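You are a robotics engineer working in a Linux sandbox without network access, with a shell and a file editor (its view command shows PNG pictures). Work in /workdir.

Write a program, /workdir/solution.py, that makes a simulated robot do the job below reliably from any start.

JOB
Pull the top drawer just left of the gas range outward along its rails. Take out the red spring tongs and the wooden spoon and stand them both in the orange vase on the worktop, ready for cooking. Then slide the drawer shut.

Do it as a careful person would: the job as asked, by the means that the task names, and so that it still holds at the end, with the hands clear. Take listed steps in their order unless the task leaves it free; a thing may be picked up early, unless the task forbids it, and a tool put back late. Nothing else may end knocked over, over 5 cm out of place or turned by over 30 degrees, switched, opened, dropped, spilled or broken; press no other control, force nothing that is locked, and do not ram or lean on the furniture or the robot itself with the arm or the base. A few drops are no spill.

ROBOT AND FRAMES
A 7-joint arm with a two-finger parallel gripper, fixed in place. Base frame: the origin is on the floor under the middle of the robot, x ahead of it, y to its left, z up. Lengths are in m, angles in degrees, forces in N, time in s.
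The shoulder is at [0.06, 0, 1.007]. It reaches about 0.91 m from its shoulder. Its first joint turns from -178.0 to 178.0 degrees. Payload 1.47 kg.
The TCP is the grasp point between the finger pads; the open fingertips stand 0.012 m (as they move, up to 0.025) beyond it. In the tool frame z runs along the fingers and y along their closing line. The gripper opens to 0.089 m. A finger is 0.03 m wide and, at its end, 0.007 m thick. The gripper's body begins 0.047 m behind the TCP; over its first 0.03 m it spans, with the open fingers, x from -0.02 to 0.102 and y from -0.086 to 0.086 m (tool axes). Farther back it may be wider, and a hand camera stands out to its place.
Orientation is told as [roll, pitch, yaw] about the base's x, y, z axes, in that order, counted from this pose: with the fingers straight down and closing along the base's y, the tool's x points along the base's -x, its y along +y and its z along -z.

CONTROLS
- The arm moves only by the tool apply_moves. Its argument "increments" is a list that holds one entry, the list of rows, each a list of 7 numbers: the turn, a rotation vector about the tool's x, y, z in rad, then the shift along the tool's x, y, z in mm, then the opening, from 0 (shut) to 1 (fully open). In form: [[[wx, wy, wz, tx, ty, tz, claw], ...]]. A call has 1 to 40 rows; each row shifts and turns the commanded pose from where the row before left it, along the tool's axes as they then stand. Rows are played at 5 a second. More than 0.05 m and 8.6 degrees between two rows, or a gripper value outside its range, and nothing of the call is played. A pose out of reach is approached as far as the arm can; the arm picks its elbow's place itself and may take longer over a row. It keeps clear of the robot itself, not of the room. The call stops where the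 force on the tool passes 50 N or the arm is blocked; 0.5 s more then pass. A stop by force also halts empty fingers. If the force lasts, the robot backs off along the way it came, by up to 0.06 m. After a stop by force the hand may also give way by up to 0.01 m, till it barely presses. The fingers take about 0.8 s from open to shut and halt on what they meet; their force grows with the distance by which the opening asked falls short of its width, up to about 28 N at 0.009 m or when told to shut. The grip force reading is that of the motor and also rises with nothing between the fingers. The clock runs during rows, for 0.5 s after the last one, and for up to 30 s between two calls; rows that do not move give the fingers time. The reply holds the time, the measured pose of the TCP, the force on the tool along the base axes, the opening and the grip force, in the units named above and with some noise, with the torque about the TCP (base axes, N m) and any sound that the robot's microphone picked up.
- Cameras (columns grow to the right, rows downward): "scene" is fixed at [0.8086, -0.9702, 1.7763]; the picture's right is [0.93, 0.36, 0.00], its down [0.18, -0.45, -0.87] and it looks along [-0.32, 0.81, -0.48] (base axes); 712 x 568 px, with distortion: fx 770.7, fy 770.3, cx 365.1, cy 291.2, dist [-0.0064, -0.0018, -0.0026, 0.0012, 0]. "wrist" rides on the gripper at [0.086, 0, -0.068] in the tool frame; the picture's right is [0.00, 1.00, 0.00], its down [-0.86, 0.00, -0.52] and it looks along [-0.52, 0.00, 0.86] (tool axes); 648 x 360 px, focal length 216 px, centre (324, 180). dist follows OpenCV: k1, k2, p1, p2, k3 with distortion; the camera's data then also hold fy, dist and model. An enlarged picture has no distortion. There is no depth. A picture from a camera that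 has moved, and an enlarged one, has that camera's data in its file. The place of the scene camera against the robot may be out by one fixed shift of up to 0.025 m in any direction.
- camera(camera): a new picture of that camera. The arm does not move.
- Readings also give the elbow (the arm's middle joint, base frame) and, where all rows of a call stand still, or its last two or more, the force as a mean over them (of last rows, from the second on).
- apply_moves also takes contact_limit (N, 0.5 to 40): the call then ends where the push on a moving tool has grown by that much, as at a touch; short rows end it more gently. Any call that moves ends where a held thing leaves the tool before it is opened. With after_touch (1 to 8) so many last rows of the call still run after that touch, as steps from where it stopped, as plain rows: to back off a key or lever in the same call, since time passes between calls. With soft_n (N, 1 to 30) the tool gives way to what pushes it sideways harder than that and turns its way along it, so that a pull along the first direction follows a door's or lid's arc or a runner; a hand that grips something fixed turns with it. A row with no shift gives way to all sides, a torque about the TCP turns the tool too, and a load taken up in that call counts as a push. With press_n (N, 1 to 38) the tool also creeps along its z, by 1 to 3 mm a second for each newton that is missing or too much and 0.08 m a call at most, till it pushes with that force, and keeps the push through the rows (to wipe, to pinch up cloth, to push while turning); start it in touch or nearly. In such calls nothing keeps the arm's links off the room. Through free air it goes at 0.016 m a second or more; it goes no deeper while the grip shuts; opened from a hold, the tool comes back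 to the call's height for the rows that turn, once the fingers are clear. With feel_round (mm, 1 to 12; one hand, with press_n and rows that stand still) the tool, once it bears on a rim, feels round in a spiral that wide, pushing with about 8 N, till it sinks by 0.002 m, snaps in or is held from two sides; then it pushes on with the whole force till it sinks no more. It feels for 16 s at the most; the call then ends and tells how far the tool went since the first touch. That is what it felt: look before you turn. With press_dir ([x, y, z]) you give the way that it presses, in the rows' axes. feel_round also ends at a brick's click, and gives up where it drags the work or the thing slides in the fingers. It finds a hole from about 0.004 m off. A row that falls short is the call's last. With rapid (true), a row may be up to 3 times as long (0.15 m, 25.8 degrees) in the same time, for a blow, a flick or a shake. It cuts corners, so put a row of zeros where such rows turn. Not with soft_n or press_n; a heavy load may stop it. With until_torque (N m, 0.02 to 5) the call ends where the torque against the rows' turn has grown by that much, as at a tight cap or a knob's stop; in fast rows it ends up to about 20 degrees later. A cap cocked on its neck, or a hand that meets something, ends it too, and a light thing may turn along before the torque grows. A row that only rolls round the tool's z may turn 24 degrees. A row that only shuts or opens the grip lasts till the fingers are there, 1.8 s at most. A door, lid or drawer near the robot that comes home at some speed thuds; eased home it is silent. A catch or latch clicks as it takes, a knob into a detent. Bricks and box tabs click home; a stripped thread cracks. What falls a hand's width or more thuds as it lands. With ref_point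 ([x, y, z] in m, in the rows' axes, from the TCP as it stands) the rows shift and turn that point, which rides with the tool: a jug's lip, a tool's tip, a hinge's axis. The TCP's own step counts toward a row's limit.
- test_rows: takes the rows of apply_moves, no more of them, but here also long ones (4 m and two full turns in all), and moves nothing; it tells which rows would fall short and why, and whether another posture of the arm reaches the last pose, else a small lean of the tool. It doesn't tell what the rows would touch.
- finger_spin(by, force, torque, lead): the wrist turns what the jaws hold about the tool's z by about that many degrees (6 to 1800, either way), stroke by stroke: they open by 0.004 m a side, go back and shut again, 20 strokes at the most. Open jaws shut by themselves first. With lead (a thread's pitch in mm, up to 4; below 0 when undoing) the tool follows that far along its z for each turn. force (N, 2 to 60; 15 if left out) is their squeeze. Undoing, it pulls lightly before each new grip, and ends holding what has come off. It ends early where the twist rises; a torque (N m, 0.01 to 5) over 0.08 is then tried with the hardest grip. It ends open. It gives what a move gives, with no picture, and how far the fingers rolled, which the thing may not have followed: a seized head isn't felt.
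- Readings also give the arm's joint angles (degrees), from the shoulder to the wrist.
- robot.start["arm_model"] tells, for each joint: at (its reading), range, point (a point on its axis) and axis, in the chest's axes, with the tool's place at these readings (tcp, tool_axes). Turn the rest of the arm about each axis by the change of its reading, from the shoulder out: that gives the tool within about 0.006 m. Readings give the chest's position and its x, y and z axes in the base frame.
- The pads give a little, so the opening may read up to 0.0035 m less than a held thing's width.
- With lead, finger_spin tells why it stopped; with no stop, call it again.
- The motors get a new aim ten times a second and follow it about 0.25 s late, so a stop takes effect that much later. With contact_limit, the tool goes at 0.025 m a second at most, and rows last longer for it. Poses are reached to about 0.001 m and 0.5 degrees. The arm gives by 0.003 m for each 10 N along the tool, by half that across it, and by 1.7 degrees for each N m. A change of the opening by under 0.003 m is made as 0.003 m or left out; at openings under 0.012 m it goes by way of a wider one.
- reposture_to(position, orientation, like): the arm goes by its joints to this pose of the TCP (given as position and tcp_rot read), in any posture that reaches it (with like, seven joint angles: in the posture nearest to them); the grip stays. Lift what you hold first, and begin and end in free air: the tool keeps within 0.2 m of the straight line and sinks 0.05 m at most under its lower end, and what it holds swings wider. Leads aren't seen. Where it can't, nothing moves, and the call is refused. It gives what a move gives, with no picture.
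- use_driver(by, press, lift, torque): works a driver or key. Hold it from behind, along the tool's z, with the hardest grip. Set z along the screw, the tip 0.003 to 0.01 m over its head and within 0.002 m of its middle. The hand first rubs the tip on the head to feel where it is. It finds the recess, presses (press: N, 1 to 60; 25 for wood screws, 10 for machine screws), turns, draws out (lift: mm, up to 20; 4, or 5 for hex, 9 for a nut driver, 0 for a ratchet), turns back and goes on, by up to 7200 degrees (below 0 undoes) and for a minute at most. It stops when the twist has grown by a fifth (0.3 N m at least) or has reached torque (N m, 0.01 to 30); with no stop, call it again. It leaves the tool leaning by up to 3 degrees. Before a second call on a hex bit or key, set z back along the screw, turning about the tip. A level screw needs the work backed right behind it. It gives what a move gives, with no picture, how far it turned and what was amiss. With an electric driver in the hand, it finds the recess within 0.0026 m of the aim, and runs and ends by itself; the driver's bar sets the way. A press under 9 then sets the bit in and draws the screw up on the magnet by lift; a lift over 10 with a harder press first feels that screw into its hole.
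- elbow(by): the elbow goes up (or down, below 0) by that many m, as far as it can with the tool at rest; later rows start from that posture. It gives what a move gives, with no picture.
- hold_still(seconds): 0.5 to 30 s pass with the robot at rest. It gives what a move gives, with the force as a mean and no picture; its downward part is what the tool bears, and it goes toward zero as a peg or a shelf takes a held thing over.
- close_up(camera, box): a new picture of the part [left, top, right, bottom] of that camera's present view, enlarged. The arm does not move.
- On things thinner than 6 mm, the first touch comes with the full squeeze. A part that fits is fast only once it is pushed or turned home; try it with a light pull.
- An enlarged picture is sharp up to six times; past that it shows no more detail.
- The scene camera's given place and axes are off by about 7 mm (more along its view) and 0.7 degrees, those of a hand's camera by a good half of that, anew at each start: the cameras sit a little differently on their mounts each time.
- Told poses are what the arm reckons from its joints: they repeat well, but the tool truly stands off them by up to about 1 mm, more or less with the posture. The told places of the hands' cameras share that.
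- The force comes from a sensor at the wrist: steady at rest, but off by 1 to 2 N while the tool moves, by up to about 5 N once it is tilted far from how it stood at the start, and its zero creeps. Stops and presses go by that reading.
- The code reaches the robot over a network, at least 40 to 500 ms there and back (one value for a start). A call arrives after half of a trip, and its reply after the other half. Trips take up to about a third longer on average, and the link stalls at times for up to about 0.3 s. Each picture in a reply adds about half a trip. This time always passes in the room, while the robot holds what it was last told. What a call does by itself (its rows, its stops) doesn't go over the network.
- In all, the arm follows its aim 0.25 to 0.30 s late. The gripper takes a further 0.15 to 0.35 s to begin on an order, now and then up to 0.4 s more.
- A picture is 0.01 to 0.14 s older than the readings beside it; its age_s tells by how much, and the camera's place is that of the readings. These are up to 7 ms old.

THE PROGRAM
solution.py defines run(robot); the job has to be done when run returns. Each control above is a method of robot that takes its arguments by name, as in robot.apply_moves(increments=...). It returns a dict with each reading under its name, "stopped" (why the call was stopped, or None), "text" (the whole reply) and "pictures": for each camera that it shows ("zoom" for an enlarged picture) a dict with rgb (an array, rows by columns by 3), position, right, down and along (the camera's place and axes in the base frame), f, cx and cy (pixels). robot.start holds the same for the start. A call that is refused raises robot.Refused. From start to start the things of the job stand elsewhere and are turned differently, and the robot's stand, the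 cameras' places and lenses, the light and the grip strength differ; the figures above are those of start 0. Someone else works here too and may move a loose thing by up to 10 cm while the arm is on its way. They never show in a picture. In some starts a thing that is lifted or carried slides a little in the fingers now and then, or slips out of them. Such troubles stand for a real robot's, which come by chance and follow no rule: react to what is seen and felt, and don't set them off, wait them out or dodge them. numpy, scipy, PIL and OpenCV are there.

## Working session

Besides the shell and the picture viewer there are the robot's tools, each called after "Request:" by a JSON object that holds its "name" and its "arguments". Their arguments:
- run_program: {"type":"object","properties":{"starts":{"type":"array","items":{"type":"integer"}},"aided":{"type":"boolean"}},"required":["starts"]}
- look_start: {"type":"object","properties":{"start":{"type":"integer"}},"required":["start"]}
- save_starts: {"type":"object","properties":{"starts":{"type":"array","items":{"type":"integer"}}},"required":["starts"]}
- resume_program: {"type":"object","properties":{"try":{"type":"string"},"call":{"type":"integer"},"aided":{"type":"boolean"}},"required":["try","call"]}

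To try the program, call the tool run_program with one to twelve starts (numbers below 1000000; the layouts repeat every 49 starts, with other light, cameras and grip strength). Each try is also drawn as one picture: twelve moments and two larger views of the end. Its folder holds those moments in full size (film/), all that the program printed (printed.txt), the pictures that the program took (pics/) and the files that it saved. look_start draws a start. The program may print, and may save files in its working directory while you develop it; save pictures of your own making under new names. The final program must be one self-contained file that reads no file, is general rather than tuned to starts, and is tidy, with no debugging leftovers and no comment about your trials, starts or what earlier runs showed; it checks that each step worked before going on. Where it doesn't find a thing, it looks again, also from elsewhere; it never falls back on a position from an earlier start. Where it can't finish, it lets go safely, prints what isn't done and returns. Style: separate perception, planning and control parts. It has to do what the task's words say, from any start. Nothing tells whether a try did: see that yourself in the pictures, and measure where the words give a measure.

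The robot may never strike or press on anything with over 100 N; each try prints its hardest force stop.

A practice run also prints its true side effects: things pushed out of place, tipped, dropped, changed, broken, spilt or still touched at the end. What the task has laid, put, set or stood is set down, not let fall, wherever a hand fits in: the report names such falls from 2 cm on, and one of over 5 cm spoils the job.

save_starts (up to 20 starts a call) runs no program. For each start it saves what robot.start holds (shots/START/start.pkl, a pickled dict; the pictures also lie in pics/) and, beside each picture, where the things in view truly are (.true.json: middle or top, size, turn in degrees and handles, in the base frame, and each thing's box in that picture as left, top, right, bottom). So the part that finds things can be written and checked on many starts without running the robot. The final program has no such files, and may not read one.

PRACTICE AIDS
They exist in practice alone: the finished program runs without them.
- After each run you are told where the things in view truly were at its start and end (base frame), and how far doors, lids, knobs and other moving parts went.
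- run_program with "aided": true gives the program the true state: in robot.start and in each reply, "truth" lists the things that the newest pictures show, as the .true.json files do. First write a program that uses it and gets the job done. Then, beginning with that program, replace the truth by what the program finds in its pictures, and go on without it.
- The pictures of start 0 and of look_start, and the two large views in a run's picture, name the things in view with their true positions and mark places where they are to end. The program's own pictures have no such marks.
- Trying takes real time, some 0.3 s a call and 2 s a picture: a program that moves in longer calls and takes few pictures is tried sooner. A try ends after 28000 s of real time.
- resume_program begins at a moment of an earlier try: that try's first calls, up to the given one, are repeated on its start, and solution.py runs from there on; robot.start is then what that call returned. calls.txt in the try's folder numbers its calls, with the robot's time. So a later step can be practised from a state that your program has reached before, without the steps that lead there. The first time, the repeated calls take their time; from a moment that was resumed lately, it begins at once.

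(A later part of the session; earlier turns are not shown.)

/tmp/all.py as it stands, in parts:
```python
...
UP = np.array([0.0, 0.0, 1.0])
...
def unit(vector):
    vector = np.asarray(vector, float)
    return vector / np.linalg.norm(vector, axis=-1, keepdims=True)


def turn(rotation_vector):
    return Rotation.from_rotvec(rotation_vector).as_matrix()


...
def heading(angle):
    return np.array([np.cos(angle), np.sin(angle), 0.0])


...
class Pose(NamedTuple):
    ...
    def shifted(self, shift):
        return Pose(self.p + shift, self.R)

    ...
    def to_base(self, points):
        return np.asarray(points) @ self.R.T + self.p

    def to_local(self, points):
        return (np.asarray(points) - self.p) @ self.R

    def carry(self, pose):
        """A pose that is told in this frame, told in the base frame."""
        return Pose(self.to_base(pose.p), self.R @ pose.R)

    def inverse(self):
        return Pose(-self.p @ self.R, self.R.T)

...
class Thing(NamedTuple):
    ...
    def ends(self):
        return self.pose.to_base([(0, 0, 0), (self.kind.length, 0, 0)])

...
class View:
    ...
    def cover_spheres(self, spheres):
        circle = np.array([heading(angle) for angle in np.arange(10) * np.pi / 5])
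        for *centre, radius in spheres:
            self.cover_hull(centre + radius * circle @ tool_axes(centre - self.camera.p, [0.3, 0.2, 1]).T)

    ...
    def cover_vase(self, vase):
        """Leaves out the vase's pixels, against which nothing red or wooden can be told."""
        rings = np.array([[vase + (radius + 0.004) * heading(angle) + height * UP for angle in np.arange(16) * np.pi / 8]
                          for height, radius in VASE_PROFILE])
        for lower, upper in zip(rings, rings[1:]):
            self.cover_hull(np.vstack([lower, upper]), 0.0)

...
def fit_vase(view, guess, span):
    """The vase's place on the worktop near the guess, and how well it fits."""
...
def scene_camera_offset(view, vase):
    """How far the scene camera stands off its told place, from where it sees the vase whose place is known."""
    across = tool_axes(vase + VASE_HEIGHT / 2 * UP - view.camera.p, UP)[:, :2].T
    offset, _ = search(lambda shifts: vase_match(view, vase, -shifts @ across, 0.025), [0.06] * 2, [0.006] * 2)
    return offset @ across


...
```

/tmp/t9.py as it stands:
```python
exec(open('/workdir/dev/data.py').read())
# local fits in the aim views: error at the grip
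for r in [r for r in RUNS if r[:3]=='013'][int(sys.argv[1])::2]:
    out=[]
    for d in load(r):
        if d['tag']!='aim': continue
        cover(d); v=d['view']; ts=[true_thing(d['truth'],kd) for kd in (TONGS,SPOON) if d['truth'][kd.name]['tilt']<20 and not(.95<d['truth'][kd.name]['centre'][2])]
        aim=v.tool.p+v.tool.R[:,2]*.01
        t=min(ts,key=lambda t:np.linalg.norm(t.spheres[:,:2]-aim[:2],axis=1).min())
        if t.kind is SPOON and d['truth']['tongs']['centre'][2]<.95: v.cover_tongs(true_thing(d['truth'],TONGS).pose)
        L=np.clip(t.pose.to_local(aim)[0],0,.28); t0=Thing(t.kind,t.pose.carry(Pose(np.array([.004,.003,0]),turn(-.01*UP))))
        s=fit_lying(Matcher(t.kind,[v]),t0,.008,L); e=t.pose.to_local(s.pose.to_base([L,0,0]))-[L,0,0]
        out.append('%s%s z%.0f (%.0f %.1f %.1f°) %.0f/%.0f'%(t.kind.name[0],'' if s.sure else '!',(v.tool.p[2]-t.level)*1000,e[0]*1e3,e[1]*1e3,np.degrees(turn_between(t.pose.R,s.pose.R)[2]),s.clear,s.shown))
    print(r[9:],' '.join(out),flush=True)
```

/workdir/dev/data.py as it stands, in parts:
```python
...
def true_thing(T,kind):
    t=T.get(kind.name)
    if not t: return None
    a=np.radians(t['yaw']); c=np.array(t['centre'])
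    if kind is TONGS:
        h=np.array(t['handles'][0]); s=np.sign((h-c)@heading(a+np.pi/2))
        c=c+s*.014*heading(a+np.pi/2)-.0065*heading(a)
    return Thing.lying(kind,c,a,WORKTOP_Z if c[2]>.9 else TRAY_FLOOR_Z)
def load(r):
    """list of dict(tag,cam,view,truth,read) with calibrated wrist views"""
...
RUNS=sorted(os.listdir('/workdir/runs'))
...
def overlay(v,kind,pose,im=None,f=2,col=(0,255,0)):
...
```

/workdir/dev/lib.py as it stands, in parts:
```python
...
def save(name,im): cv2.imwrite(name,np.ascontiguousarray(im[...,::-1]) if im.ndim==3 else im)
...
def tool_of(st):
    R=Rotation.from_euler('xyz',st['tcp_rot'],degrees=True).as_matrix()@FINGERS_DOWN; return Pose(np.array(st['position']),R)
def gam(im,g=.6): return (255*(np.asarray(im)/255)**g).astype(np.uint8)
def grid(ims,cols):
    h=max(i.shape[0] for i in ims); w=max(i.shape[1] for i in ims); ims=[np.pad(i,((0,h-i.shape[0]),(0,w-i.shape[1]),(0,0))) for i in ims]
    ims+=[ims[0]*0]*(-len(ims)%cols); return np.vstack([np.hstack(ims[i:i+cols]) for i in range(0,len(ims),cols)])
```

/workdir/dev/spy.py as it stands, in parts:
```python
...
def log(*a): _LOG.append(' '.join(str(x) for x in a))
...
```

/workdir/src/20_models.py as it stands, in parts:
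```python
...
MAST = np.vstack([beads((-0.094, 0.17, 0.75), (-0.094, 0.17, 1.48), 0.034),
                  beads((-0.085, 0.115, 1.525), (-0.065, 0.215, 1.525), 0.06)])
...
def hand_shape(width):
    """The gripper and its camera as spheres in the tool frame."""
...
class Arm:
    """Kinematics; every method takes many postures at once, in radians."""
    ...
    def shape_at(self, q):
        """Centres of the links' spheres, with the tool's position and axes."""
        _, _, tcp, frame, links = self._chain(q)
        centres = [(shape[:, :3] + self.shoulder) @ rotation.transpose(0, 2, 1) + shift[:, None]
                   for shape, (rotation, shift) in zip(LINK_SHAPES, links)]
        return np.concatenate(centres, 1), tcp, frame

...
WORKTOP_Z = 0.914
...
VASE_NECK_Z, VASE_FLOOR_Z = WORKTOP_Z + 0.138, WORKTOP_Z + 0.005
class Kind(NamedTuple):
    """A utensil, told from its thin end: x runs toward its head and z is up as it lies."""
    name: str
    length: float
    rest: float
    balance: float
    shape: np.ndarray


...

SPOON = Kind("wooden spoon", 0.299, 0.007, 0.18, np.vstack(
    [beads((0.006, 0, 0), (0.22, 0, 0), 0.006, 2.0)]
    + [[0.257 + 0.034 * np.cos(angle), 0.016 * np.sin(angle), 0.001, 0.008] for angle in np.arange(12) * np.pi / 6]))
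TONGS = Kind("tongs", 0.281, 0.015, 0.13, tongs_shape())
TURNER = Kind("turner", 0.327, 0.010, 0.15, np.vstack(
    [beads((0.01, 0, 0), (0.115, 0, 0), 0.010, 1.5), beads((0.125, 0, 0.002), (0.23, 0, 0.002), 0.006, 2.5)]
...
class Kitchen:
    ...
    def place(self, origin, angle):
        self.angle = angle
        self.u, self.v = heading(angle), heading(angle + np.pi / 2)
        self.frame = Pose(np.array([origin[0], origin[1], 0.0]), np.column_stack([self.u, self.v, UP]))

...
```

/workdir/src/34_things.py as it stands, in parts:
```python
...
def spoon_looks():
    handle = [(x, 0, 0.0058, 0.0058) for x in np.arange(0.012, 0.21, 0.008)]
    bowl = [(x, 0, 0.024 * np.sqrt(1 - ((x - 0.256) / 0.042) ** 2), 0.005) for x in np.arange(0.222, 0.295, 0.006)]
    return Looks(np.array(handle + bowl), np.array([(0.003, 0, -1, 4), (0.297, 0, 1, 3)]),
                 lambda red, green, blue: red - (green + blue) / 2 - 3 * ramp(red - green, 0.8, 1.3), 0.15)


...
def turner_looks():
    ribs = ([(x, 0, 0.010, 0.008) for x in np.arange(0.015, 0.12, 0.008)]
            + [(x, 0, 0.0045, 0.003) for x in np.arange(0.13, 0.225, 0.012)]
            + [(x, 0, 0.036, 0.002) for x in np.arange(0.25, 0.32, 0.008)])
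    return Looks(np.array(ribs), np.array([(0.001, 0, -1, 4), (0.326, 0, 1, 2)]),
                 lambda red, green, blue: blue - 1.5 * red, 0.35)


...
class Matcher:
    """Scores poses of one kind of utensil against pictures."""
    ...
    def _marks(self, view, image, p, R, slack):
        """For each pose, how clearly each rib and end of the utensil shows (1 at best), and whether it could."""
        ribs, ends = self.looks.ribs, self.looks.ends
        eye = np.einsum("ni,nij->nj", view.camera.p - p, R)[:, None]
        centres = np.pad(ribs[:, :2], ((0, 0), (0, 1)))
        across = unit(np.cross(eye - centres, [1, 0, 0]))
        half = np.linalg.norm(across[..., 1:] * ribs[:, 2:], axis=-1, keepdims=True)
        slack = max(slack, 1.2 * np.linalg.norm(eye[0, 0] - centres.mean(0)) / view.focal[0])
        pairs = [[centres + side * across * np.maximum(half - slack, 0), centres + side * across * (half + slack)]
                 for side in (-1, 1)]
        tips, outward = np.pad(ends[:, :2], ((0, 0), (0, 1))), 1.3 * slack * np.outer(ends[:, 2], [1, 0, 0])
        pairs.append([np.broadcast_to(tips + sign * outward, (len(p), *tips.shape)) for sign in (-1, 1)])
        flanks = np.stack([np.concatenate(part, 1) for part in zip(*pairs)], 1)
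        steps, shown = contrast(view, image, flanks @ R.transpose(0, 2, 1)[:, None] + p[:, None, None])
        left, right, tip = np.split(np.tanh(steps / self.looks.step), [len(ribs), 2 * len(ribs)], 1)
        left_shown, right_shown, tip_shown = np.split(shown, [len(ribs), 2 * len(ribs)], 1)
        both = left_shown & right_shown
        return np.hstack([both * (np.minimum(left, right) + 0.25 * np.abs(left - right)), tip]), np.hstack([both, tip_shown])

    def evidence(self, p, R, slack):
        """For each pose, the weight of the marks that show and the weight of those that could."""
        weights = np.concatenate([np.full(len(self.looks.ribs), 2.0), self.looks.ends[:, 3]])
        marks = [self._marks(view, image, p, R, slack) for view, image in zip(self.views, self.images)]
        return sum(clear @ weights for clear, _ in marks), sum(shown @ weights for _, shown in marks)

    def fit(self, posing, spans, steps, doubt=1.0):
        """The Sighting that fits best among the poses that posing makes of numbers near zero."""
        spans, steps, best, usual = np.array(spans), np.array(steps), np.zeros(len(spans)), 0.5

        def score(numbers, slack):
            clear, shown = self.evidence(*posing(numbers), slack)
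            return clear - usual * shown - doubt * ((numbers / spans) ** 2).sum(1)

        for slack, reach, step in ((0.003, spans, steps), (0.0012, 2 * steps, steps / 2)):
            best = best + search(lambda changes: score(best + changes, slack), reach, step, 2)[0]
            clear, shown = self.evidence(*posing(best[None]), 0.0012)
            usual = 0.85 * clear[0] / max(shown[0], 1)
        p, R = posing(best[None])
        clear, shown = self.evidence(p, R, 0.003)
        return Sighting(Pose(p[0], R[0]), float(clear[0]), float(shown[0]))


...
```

View /tmp/v/a.png

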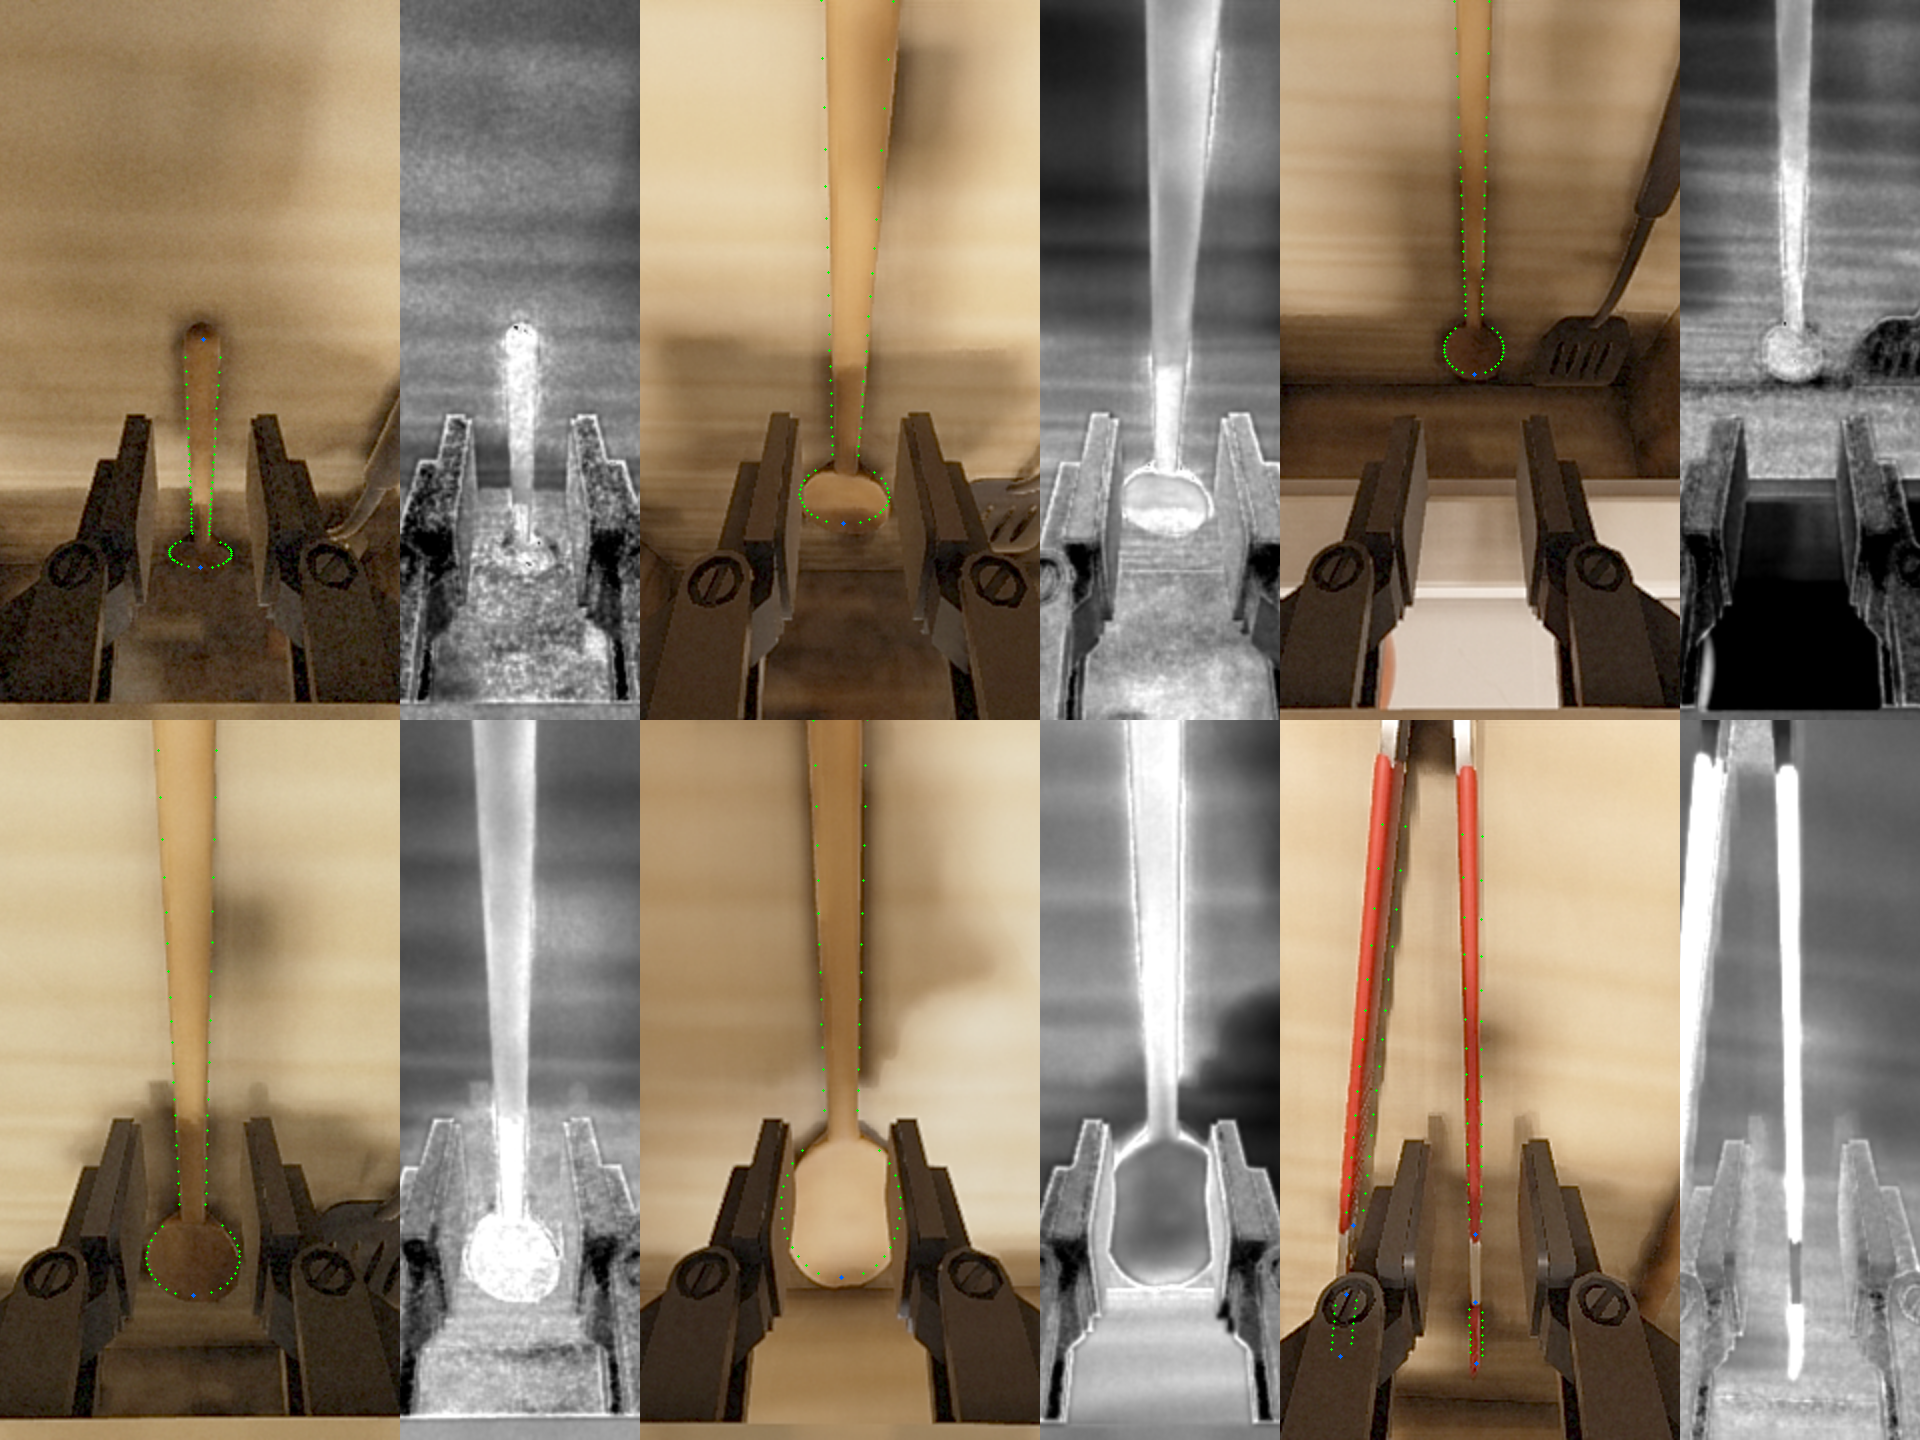

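```bash
cd /workdir && python - <<'E'
s=open('/workdir/src/34_things.py').read()
s=s.replace("""        both = left_shown & right_shown
        return np.hstack([both * (np.minimum(left, right) + 0.25 * np.abs(left - right)), tip]), np.hstack([both, tip_shown])
""","""        squareness = 1 - unit(eye - np.vstack([centres, tips]))[..., 0] ** 2
        weights = squareness * np.hstack([2.0 * (left_shown & right_shown), ends[:, 3] * tip_shown])
        clear = np.hstack([np.minimum(left, right) + 0.25 * np.abs(left - right), tip])
        return (weights * clear).sum(1), weights.sum(1)
""")
s=s.replace('''"""For each pose, how clearly each rib and end of the utensil shows (1 at best), and whether it could."""''','''"""For each pose, the weight of the ribs and ends that show clearly, and the weight of those that could."""''')
a=s.index('    def evidence'); b=s.index('    def fit(')
s=s[:a]+'''    def evidence(self, p, R, slack):
        return np.sum([self._marks(view, image, p, R, slack) for view, image in zip(self.views, self.images)], 0)

'''+s[b:]
s=s.replace("[(0.003, 0, -1, 4), (0.297, 0, 1, 3)]","[(0.0, 0, -1, 4), (0.299, 0, 1, 3)]").replace("(x - 0.256) / 0.042","(x - 0.258) / 0.042").replace("np.arange(0.222, 0.295, 0.006)","np.arange(0.224, 0.295, 0.007)")
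s=s.replace("[(0.001, 0, -1, 4), (0.326, 0, 1, 2)]","[(-0.002, 0, -1, 4), (0.326, 0, 1, 2)]")
open('/workdir/src/34_things.py','w').write(s)
for f in ('dev/data.py','dev/p8.py'):
    s=open(f).read().replace("s*.014*heading(a+np.pi/2)-.0065*heading(a)","s*.0125*heading(a+np.pi/2)-.009*heading(a)"); open(f,'w').write(s)
E
(OMP_NUM_THREADS=1 python /tmp/t9.py 0 > /tmp/o1 2>&1 &  OMP_NUM_THREADS=1 python /tmp/t9.py 1 > /tmp/o2 2>&1; wait); cat /tmp/o1 /tmp/o2 | grep -o 'w!\? z[0-9]* ([^)]*) [0-9/]*' | tr '\n' ' '
cat > /tmp/t6.py <<'E'
exec(open('/workdir/dev/data.py').read())
ims=[]
for s in (2,5,6,7,25,34):
    D=load('013_start%d'%s); H=[d for d in D if d['tag']=='hover']
    H=H[:2]+H[-2:]
    for d in H:
        im=gam(d['view'].rgb,.8); ims.append(cv2.resize(im,(480,267) if d['wrist'] else (int(267*im.shape[1]/im.shape[0]),267),interpolation=cv2.INTER_AREA))
rows=[np.hstack(ims[i:i+4]) for i in range(0,24,4)]
save('/tmp/v/a.png',grid(rows,1))
E
OMP_NUM_THREADS=1 python /tmp/t6.py
```

```text
w z164 (-2 1.1 -1.0°) 47/57 w z62 (4 1.4 -1.0°) 33/38 w z104 (1 1.6 -0.0°) 47/48 w z61 (2 1.4 -0.1°) 39/40 w z168 (-1 0.2 0.5°) 26/33 w z65 (-1 0.2 -0.5°) 9/13 w z104 (0 0.0 0.8°) 48/49 w z62 (0 0.2 0.8°) 41/42 w z165 (-3 1.3 -0.3°) 32/39 w z61 (-1 0.9 0.1°) 21/23 w z104 (1 2.6 0.3°) 23/23 w z61 (6 2.0 0.7°) 15/15 w z163 (-1 -0.1 0.3°) 52/59 w z63 (-2 -0.5 -1.0°) 35/41 w z164 (5 -0.0 0.3°) 46/49 w z62 (7 -0.6 -0.4°) 26/28 w z164 (-0 -0.2 -0.0°) 53/57 w z62 (-0 0.6 -0.7°) 37/41 w z167 (3 -0.4 -0.1°) 46/50 w z63 (-1 0.5 0.7°) 25/29 w z166 (1 -0.7 -0.0°) 49/54 w z64 (-4 1.1 -0.2°) 36/41 w z166 (-1 0.3 0.7°) 49/54 w z64 (-2 1.1 0.2°) 38/42 w z106 (1 -0.6 -0.3°) 50/55 w z63 (1 -0.5 -0.0°) 46/46 w z169 (1 -0.0 -0.8°) 27/33 w z66 (-4 1.0 -0.2°) 14/16 w z106 (-2 0.9 0.3°) 31/31 w z63 (1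 1.4 0.8°) 23/23 w z158 (-2 1.5 -1.4°) 14/23 w z43 (-2 2.7 0.4°) 28/29 w z167 (7 0.1 -0.4°) 34/38 w z66 (9 2.1 0.6°) 19/23 w z104 (2 1.4 0.1°) 33/33 w z61 (3 1.0 -0.2°) 25/26 w z165 (1 1.0 1.2°) 44/48 w z61 (4 2.0 0.3°) 24/27 w z164 (-4 1.5 0.4°) 39/47 w z62 (6 1.8 0.6°) 21/26 w z167 (0 -0.1 -0.3°) 34/38 w z63 (2 -0.2 0.3°) 20/22 
```

View /tmp/v/a.png

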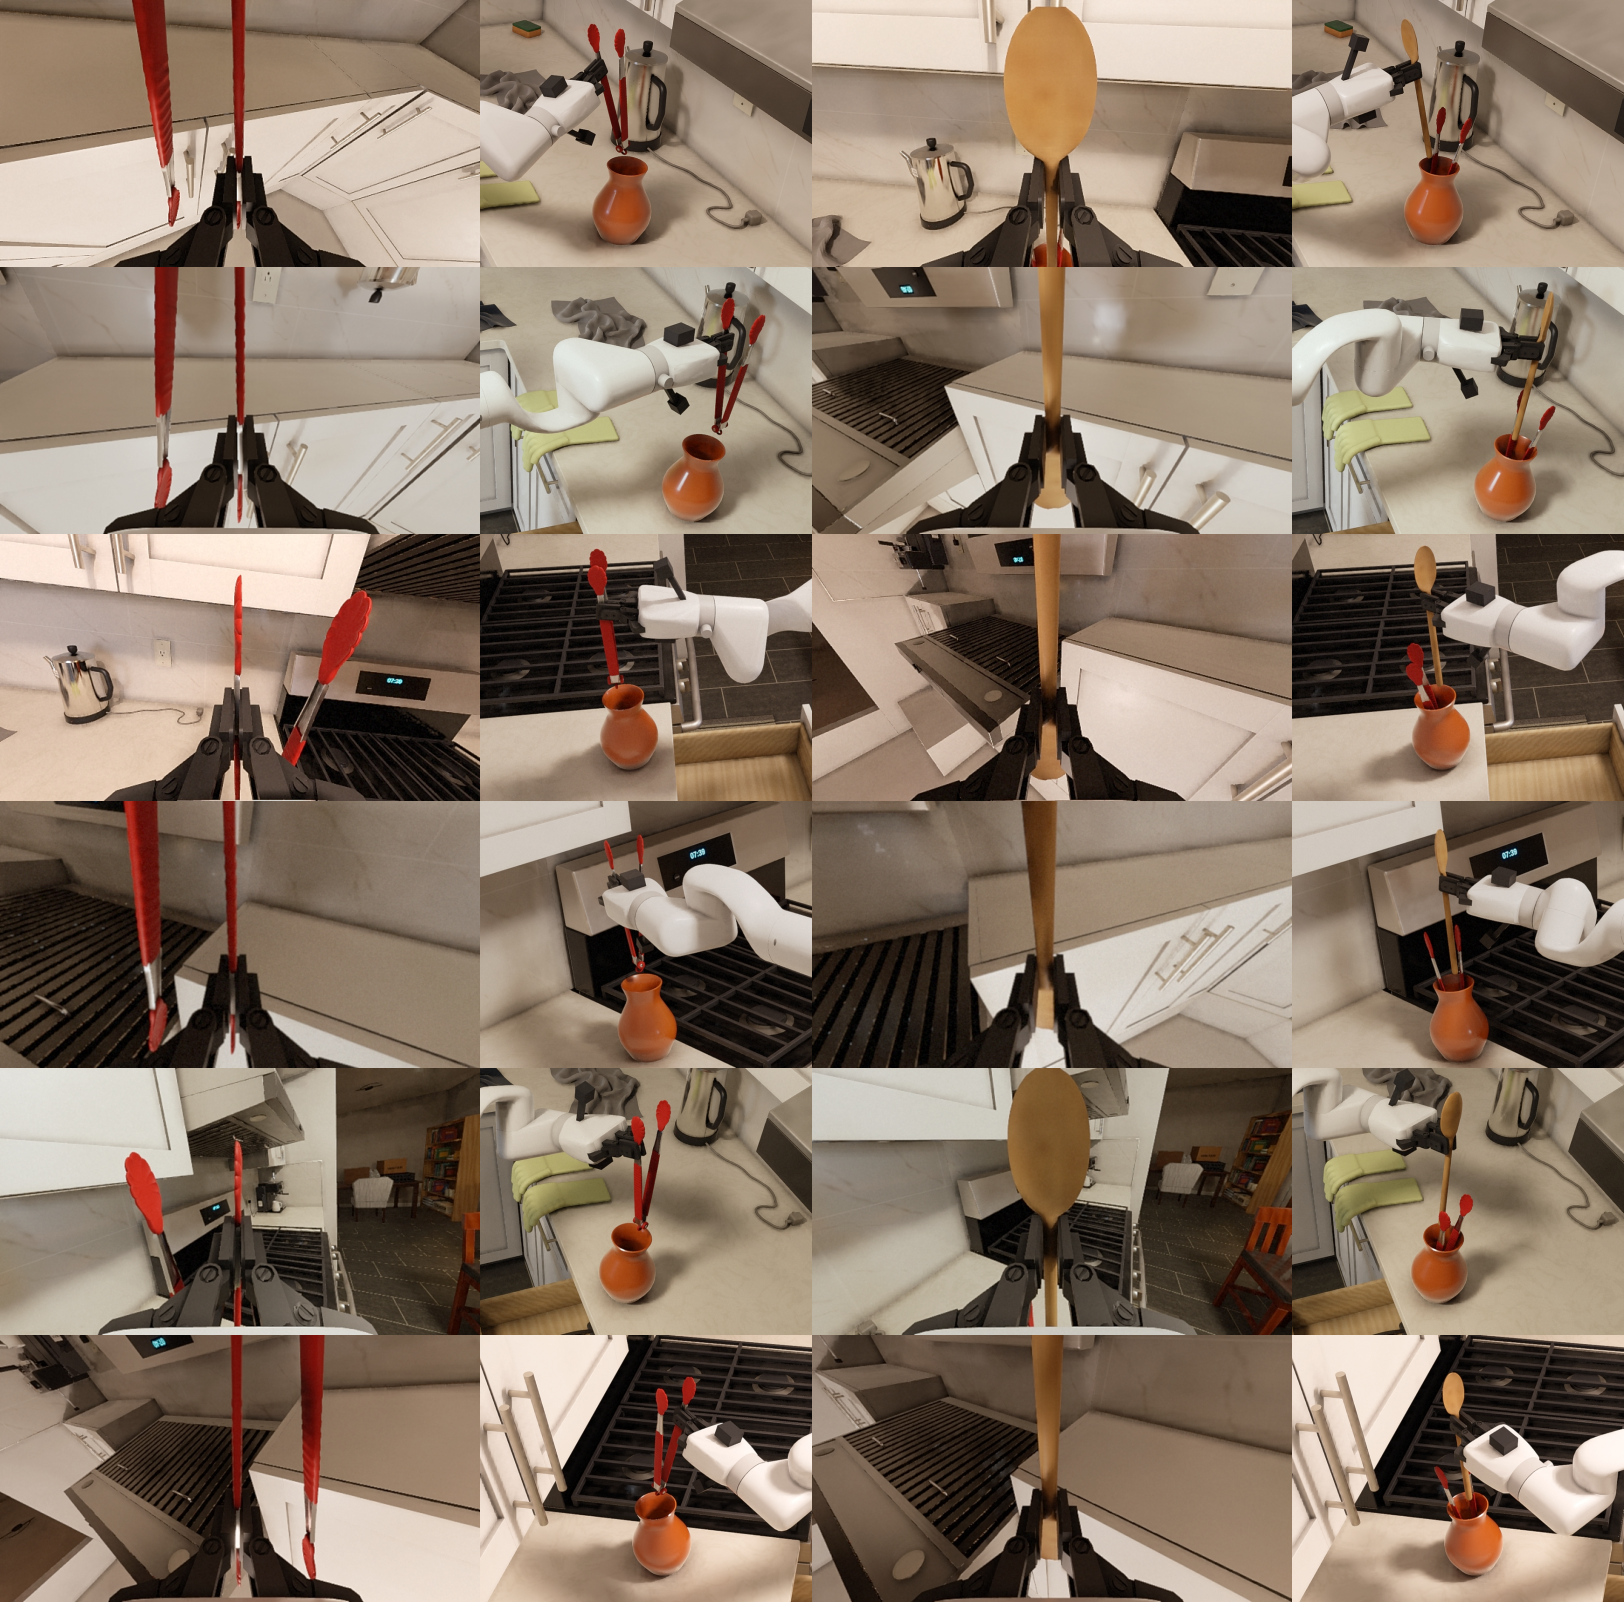

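```bash
cd /workdir && cat >> src/34_things.py <<'E'
def fit_held(views, kind, tool, held):
    """The Sighting of a utensil that may have slid along the pads, or swivelled between them, since it was gripped."""
    pinch = np.array([0.0, 0.0, held.to_base([np.dot(-held.p, held.R[:, 0]), 0, 0])[2]])

    def posing(numbers):
        slide, sink, swivel = numbers.T[..., None]
        turns = turn(swivel * [0, 1, 0])
        p = pinch + sink * UP + (turns @ (held.p + slide * held.R[:, 0] - pinch)[..., None])[..., 0]
        return tool.to_base(p), tool.R @ turns @ held.R

    return Matcher(kind, views).fit(posing, [0.04, 0.009, 0.4], [0.005, 0.003, 0.025], 3.0)


def leaning_poses(kind, vase, bearing, lean, roll, rise):
    """Poses of a utensil that leans on the vase's neck toward a bearing, with its foot raised off the floor by the rise."""
    outward = np.stack([np.cos(bearing), np.sin(bearing), 0 * bearing], -1)
    axis = np.sin(lean)[:, None] * outward + np.cos(lean)[:, None] * UP
    side = np.cross(UP, outward)
    R = turn(roll[:, None] * axis) @ np.stack([axis, side, np.cross(axis, side)], -1)
    neck = np.array([*vase[:2], VASE_NECK_Z]) + kind.prop * outward
    return neck - ((VASE_NECK_Z - VASE_FLOOR_Z - rise) / np.cos(lean))[:, None] * axis, R


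def find_standing(views, kind, vase):
    """The Sighting of a utensil that stands in the vase, or None."""
    matcher = Matcher(kind, views)
    trials = np.array(list(product(np.radians(np.arange(0, 360, 8)), np.radians(np.arange(8, 42, 2.5)),
                                   np.radians(np.arange(-75, 90, 15)), (0.0, 0.02, 0.04))))
    evidence = [matcher.evidence(*leaning_poses(kind, vase, *part.T), 0.006) for part in np.array_split(trials, 60)]
    clear, shown = np.concatenate(evidence, 1)
    sightings = []
    for trial in trials[np.argsort(0.3 * shown - clear)[:4]]:
        def posing(numbers):
            return leaning_poses(kind, vase, *(trial + numbers).T)

        sightings.append(matcher.fit(posing, [0.14, 0.05, 0.25, 0.015], [0.07, 0.025, 0.25, 0.0075], 0.3))
    return max((sighting for sighting in sightings if sighting.sure), key=lambda sighting: sighting.merit, default=None)


E
python - <<'E'
s=open('/workdir/src/20_models.py').read()
s=s.replace('''"""A utensil, told from its thin end: x runs toward its head and z is up as it lies."""''','''"""A utensil, told from its thin end: x runs toward its head and z is up as it lies.

    Its axis lies at the height rest, and passes the vase's neck at the distance prop from its middle.
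    """''').replace("    balance: float\n","    prop: float\n    balance: float\n")
s=s.replace('0.299, 0.007, 0.18,','0.299, 0.007, 0.023, 0.18,').replace('0.281, 0.015, 0.13,','0.281, 0.015, 0.013, 0.13,').replace('0.327, 0.010, 0.15,','0.327, 0.010, 0.024, 0.15,')
open('/workdir/src/20_models.py','w').write(s)
E
cat >> dev/data.py <<'E'
def scene_setup(D):
    """calibrate the scene views of a run with the true vase; cover the robot"""
    st=start_of(D[0]['s']%49); arm=Arm(D[0]['read']); S=[d for d in D if d['cam']=='scene'][0]
    vase=np.array([*S['k'].vase[:2],WORKTOP_Z])
    for d in D:
        if not d['wrist']:
            v=d['view']; q=np.radians(d['read']['joint angles'])
            v.cover_spheres(np.vstack([np.column_stack([arm.shape_at(q[None])[0][0],arm.radii]),v.tool.place(hand_shape(round(v.width,3))),MAST]))
    off=scene_camera_offset(S['view'],vase)
    for d in D:
        if not d['wrist']: d['view'].camera=d['view'].camera.shifted(off)
    return vase,off
E
cat > /tmp/t10.py <<'E'
exec(open('/workdir/dev/data.py').read())
ims=[]
for r in [r for r in RUNS if r[:3]=='013'][int(sys.argv[1])::2]:
    D=load(r); vase,off=scene_setup(D); log=pickle.load(open(f'/workdir/runs/{r}/log.pkl','rb'))
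    for i,d in enumerate(D):
        if d['tag']=='hover' and d['wrist']:
            z=D[i+1]; v=d['view']; kind=TONGS if v.width<.008 else SPOON; t0=time.time()
            a=[x for x in D[:i] if x['tag']=='aim'][-1]; th=true_thing(a['truth'],kind)
            n=[n for n in range(a['n'],d['n']) if log[n][2].get('grip_width',1)<.014][0]; held=tool_of(log[n][2]).inverse().carry(th.pose)
            vs,vm=fit_vase(z['view'],vase,.02)
            for x in (d,z): x['view'].cover_vase(vase)
            if kind is SPOON:
                pass
            s=fit_held([v,z['view']],kind,v.tool,held); s1=fit_held([v],kind,v.tool,held); t=z['truth'][kind.name]
            hl=th.pose.to_local(a['truth'][kind.name]['handles'][0]); cl=th.pose.to_local(a['truth'][kind.name]['centre'])
            def e(pose):
                eh=pose.to_base(hl)-t['handles'][0]; ec=pose.to_base(cl)-t['centre']; w=hl[0]/(hl[0]-cl[0]); return (v.tool.R.T@(eh*(1-w)+ec*w)*1000).round().astype(int)
            print(d['s'],kind.name[0],'prior',e(v.tool.carry(held)),'both',e(s.pose),'%.0f/%.0f'%s[1:],'wrist',e(s1.pose),'%.0f/%.0f'%s1[1:],'vase',((vs-vase)[:2]*1000).round(),'%.2f'%vm,'%.0fs'%(time.time()-t0),flush=True)
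        if d['tag']=='stood' and d['wrist']:
            z=D[i+1]; t0=time.time()
            for x in (d,z): x['view'].cover_vase(vase)
            s=find_standing([d['view'],z['view']],kind,vase); t=z['truth'][kind.name]; ax=unit(np.array(t['centre'])-t['handles'][0])
            if not s: print('   stood NONE'); continue
            print('   stood %.0f/%.0f'%s[1:],'bearing %.0f lean %.0f footz %.3f'%(np.degrees(np.arctan2(*s.pose.R[1::-1,0])),np.degrees(np.arccos(s.pose.R[2,0])),s.pose.p[2]),'true %.0f %.0f %.3f'%(np.degrees(np.arctan2(ax[1],ax[0])),np.degrees(np.arccos(ax[2])),t['foot_top_z'][0]),'facing %.0f'%np.degrees(np.arctan2(*d['view'].tool.R[1::-1,2])),'herr',((s.pose.to_base(hl)-t['handles'][0])*1000).round(),'%.0fs'%(time.time()-t0),flush=True)
            ims.append(cv2.resize(overlay(z['view'],kind,s.pose,None,1),(380,320),interpolation=cv2.INTER_AREA))
save('/tmp/v/a%s.png'%sys.argv[1],grid(ims,5))
E
(OMP_NUM_THREADS=1 python /tmp/t10.py 0 > /tmp/o1 2>&1 &  OMP_NUM_THREADS=1 python /tmp/t10.py 1 > /tmp/o2 2>&1; wait); cat /tmp/o1 /tmp/o2
```

```text
14 t prior [-14   5 -18] both [14  5  8] 36/76 wrist [-25   5 -35] 8/16 vase [-0.  1.] 0.74 1s
   stood NONE
20 t prior [-3 -5  0] both [ -7  -6 -13] 55/60 wrist [-10  -6 -11] 25/27 vase [0. 1.] 0.72 1s
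   stood 54/57 bearing 108 lean 7 footz 0.916 true -176 26 0.928 facing 109 herr [2. 4. 1.] 3s
20 w prior [0 2 4] both [1 2 2] 64/72 wrist [0 2 7] 18/19 vase [-0.  1.] 0.69 1s
   stood 25/39 bearing 112 lean 9 footz 0.955 true -153 4 1.161 facing 49 herr [  89.  165. -207.] 3s
26 t prior [  2  -4 -42] both [ 1 -4 -2] 58/69 wrist [ 1 -4  2] 41/42 vase [ 1. -0.] 0.69 1s
   stood 58/60 bearing 24 lean 4 footz 0.913 true 98 26 0.928 facing 19 herr [ 5.  0. -1.] 3s
26 w prior [-4  4  1] both [-3  4 -4] 31/31 wrist [ -1   4 -20] 20/20 vase [ 1. -0.] 0.55 1s
   stood NONE
43 w prior [-4  1  1] both [-10   1   8] 47/54 wrist [0 1 9] 17/17 vase [-1. -0.] 0.60 1s
   stood 33/44 bearing 25 lean 19 footz 0.914 true 22 21 0.915 facing 21 herr [ 7.  4. -3.] 2s
6 t prior [-2 -4  3] both [18 -2  7] 34/92 wrist [17 -2 14] 21/36 vase [-2. -2.] 0.63 1s
   stood 46/56 bearing -48 lean 6 footz 0.917 true 28 25 0.928 facing -43 herr [ 1. -4.  2.] 3s
6 w prior [ 1 -1  1] both [-2 -1  9] 45/56 wrist [ 3 -1  9] 16/17 vase [-2. -2.] 0.57 1s
   stood 19/21 bearing 86 lean 35 footz 0.905 true 62 26 0.934 facing -82 herr [ 14. -32. -45.] 3s
2 t prior [ 3  4 26] both [ 7  5 26] 9/93 wrist [ 15   6 -18] 13/22 vase [-1.  1.] 0.71 1s
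   stood 51/53 bearing 113 lean 7 footz 0.917 true -172 25 0.928 facing 115 herr [1. 5. 3.] 3s
2 w prior [ 0 -1  0] both [-2 -1  4] 61/66 wrist [  0  -1 -18] 18/18 vase [-1.  1.] 0.70 1s
   stood 25/27 bearing -66 lean 18 footz 0.910 true -67 23 0.909 facing 93 herr [ 5. -7. -7.] 2s
25 t prior [ 3  6 -3] both [1 6 6] 80/93 wrist [-6  7 -9] 24/32 vase [1. 1.] 0.69 1s
   stood 34/46 bearing -27 lean 3 footz 0.918 true 56 24 0.928 facing -22 herr [ 4. -5.  3.] 3s
25 w prior [-1  1  0] both [-2  1  8] 58/69 wrist [-2  1 10] 23/23 vase [1. 1.] 0.66 1s
   stood 35/47 bearing 81 lean 16 footz 0.914 true 65 18 0.912 facing -18 herr [16.  4. -3.] 2s
34 t prior [ 0 -5 -2] both [ 0 -5 -1] 68/82 wrist [ 1 -5  9] 32/32 vase [-1. -1.] 0.61 1s
   stood 47/49 bearing 10 lean 4 footz 0.915 true 86 26 0.928 facing 11 herr [ 7. -2. -0.] 3s
34 w prior [3 2 1] both [-13   1   9] 33/41 wrist [ 1  2 12] 15/15 vase [-2. -0.] 0.58 1s
   stood 15/30 bearing 113 lean 14 footz 0.915 true 103 18 0.911 facing 13 herr [12. 16. -3.] 2s
41 t prior [-4  0  0] both [-4  0 -1] 50/99 wrist [-2  0 10] 19/22 vase [1. 0.] 0.64 1s
   stood 53/66 bearing 79 lean 7 footz 0.916 true 148 26 0.927 facing 74 herr [1. 3. 2.] 3s
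41 w prior [0 4 8] both [-3  4  1] 43/63 wrist [-4  4 15] 18/18 vase [1. 1.] 0.58 1s
   stood 37/45 bearing -144 lean 28 footz 0.966 true -142 41 1.035 facing 35 herr [ 23.  20. -66.] 2s
5 t prior [ -1   0 -22] both [1 0 4] 64/102 wrist [-15  -2 -27] 26/31 vase [-1. -0.] 0.68 1s
   stood 57/59 bearing 109 lean 5 footz 0.915 true -176 25 0.928 facing 107 herr [-1.  4. -0.] 3s
5 w prior [ 2 -4  0] both [ 2 -4  0] 63/69 wrist [-10  -4  29] 19/19 vase [-1. -1.] 0.68 1s
   stood 29/46 bearing -118 lean 14 footz 0.917 true -133 17 0.911 facing 68 herr [-21.   2.  -0.] 3s
7 t prior [-3  0 13] both [-8 -1 -4] 39/82 wrist [ -8  -1 -16] 20/25 vase [1. 1.] 0.66 1s
   stood 47/58 bearing -20 lean 6 footz 0.915 true 47 28 0.927 facing -19 herr [ 4. -3.  1.] 3s
7 w prior [0 2 0] both [ 1  2 -2] 59/78 wrist [ 5  2 19] 15/16 vase [0. 2.] 0.57 1s
   stood 25/49 bearing -140 lean 14 footz 0.927 true -108 19 0.910 facing 19 herr [  5. -17.  11.] 3s
```

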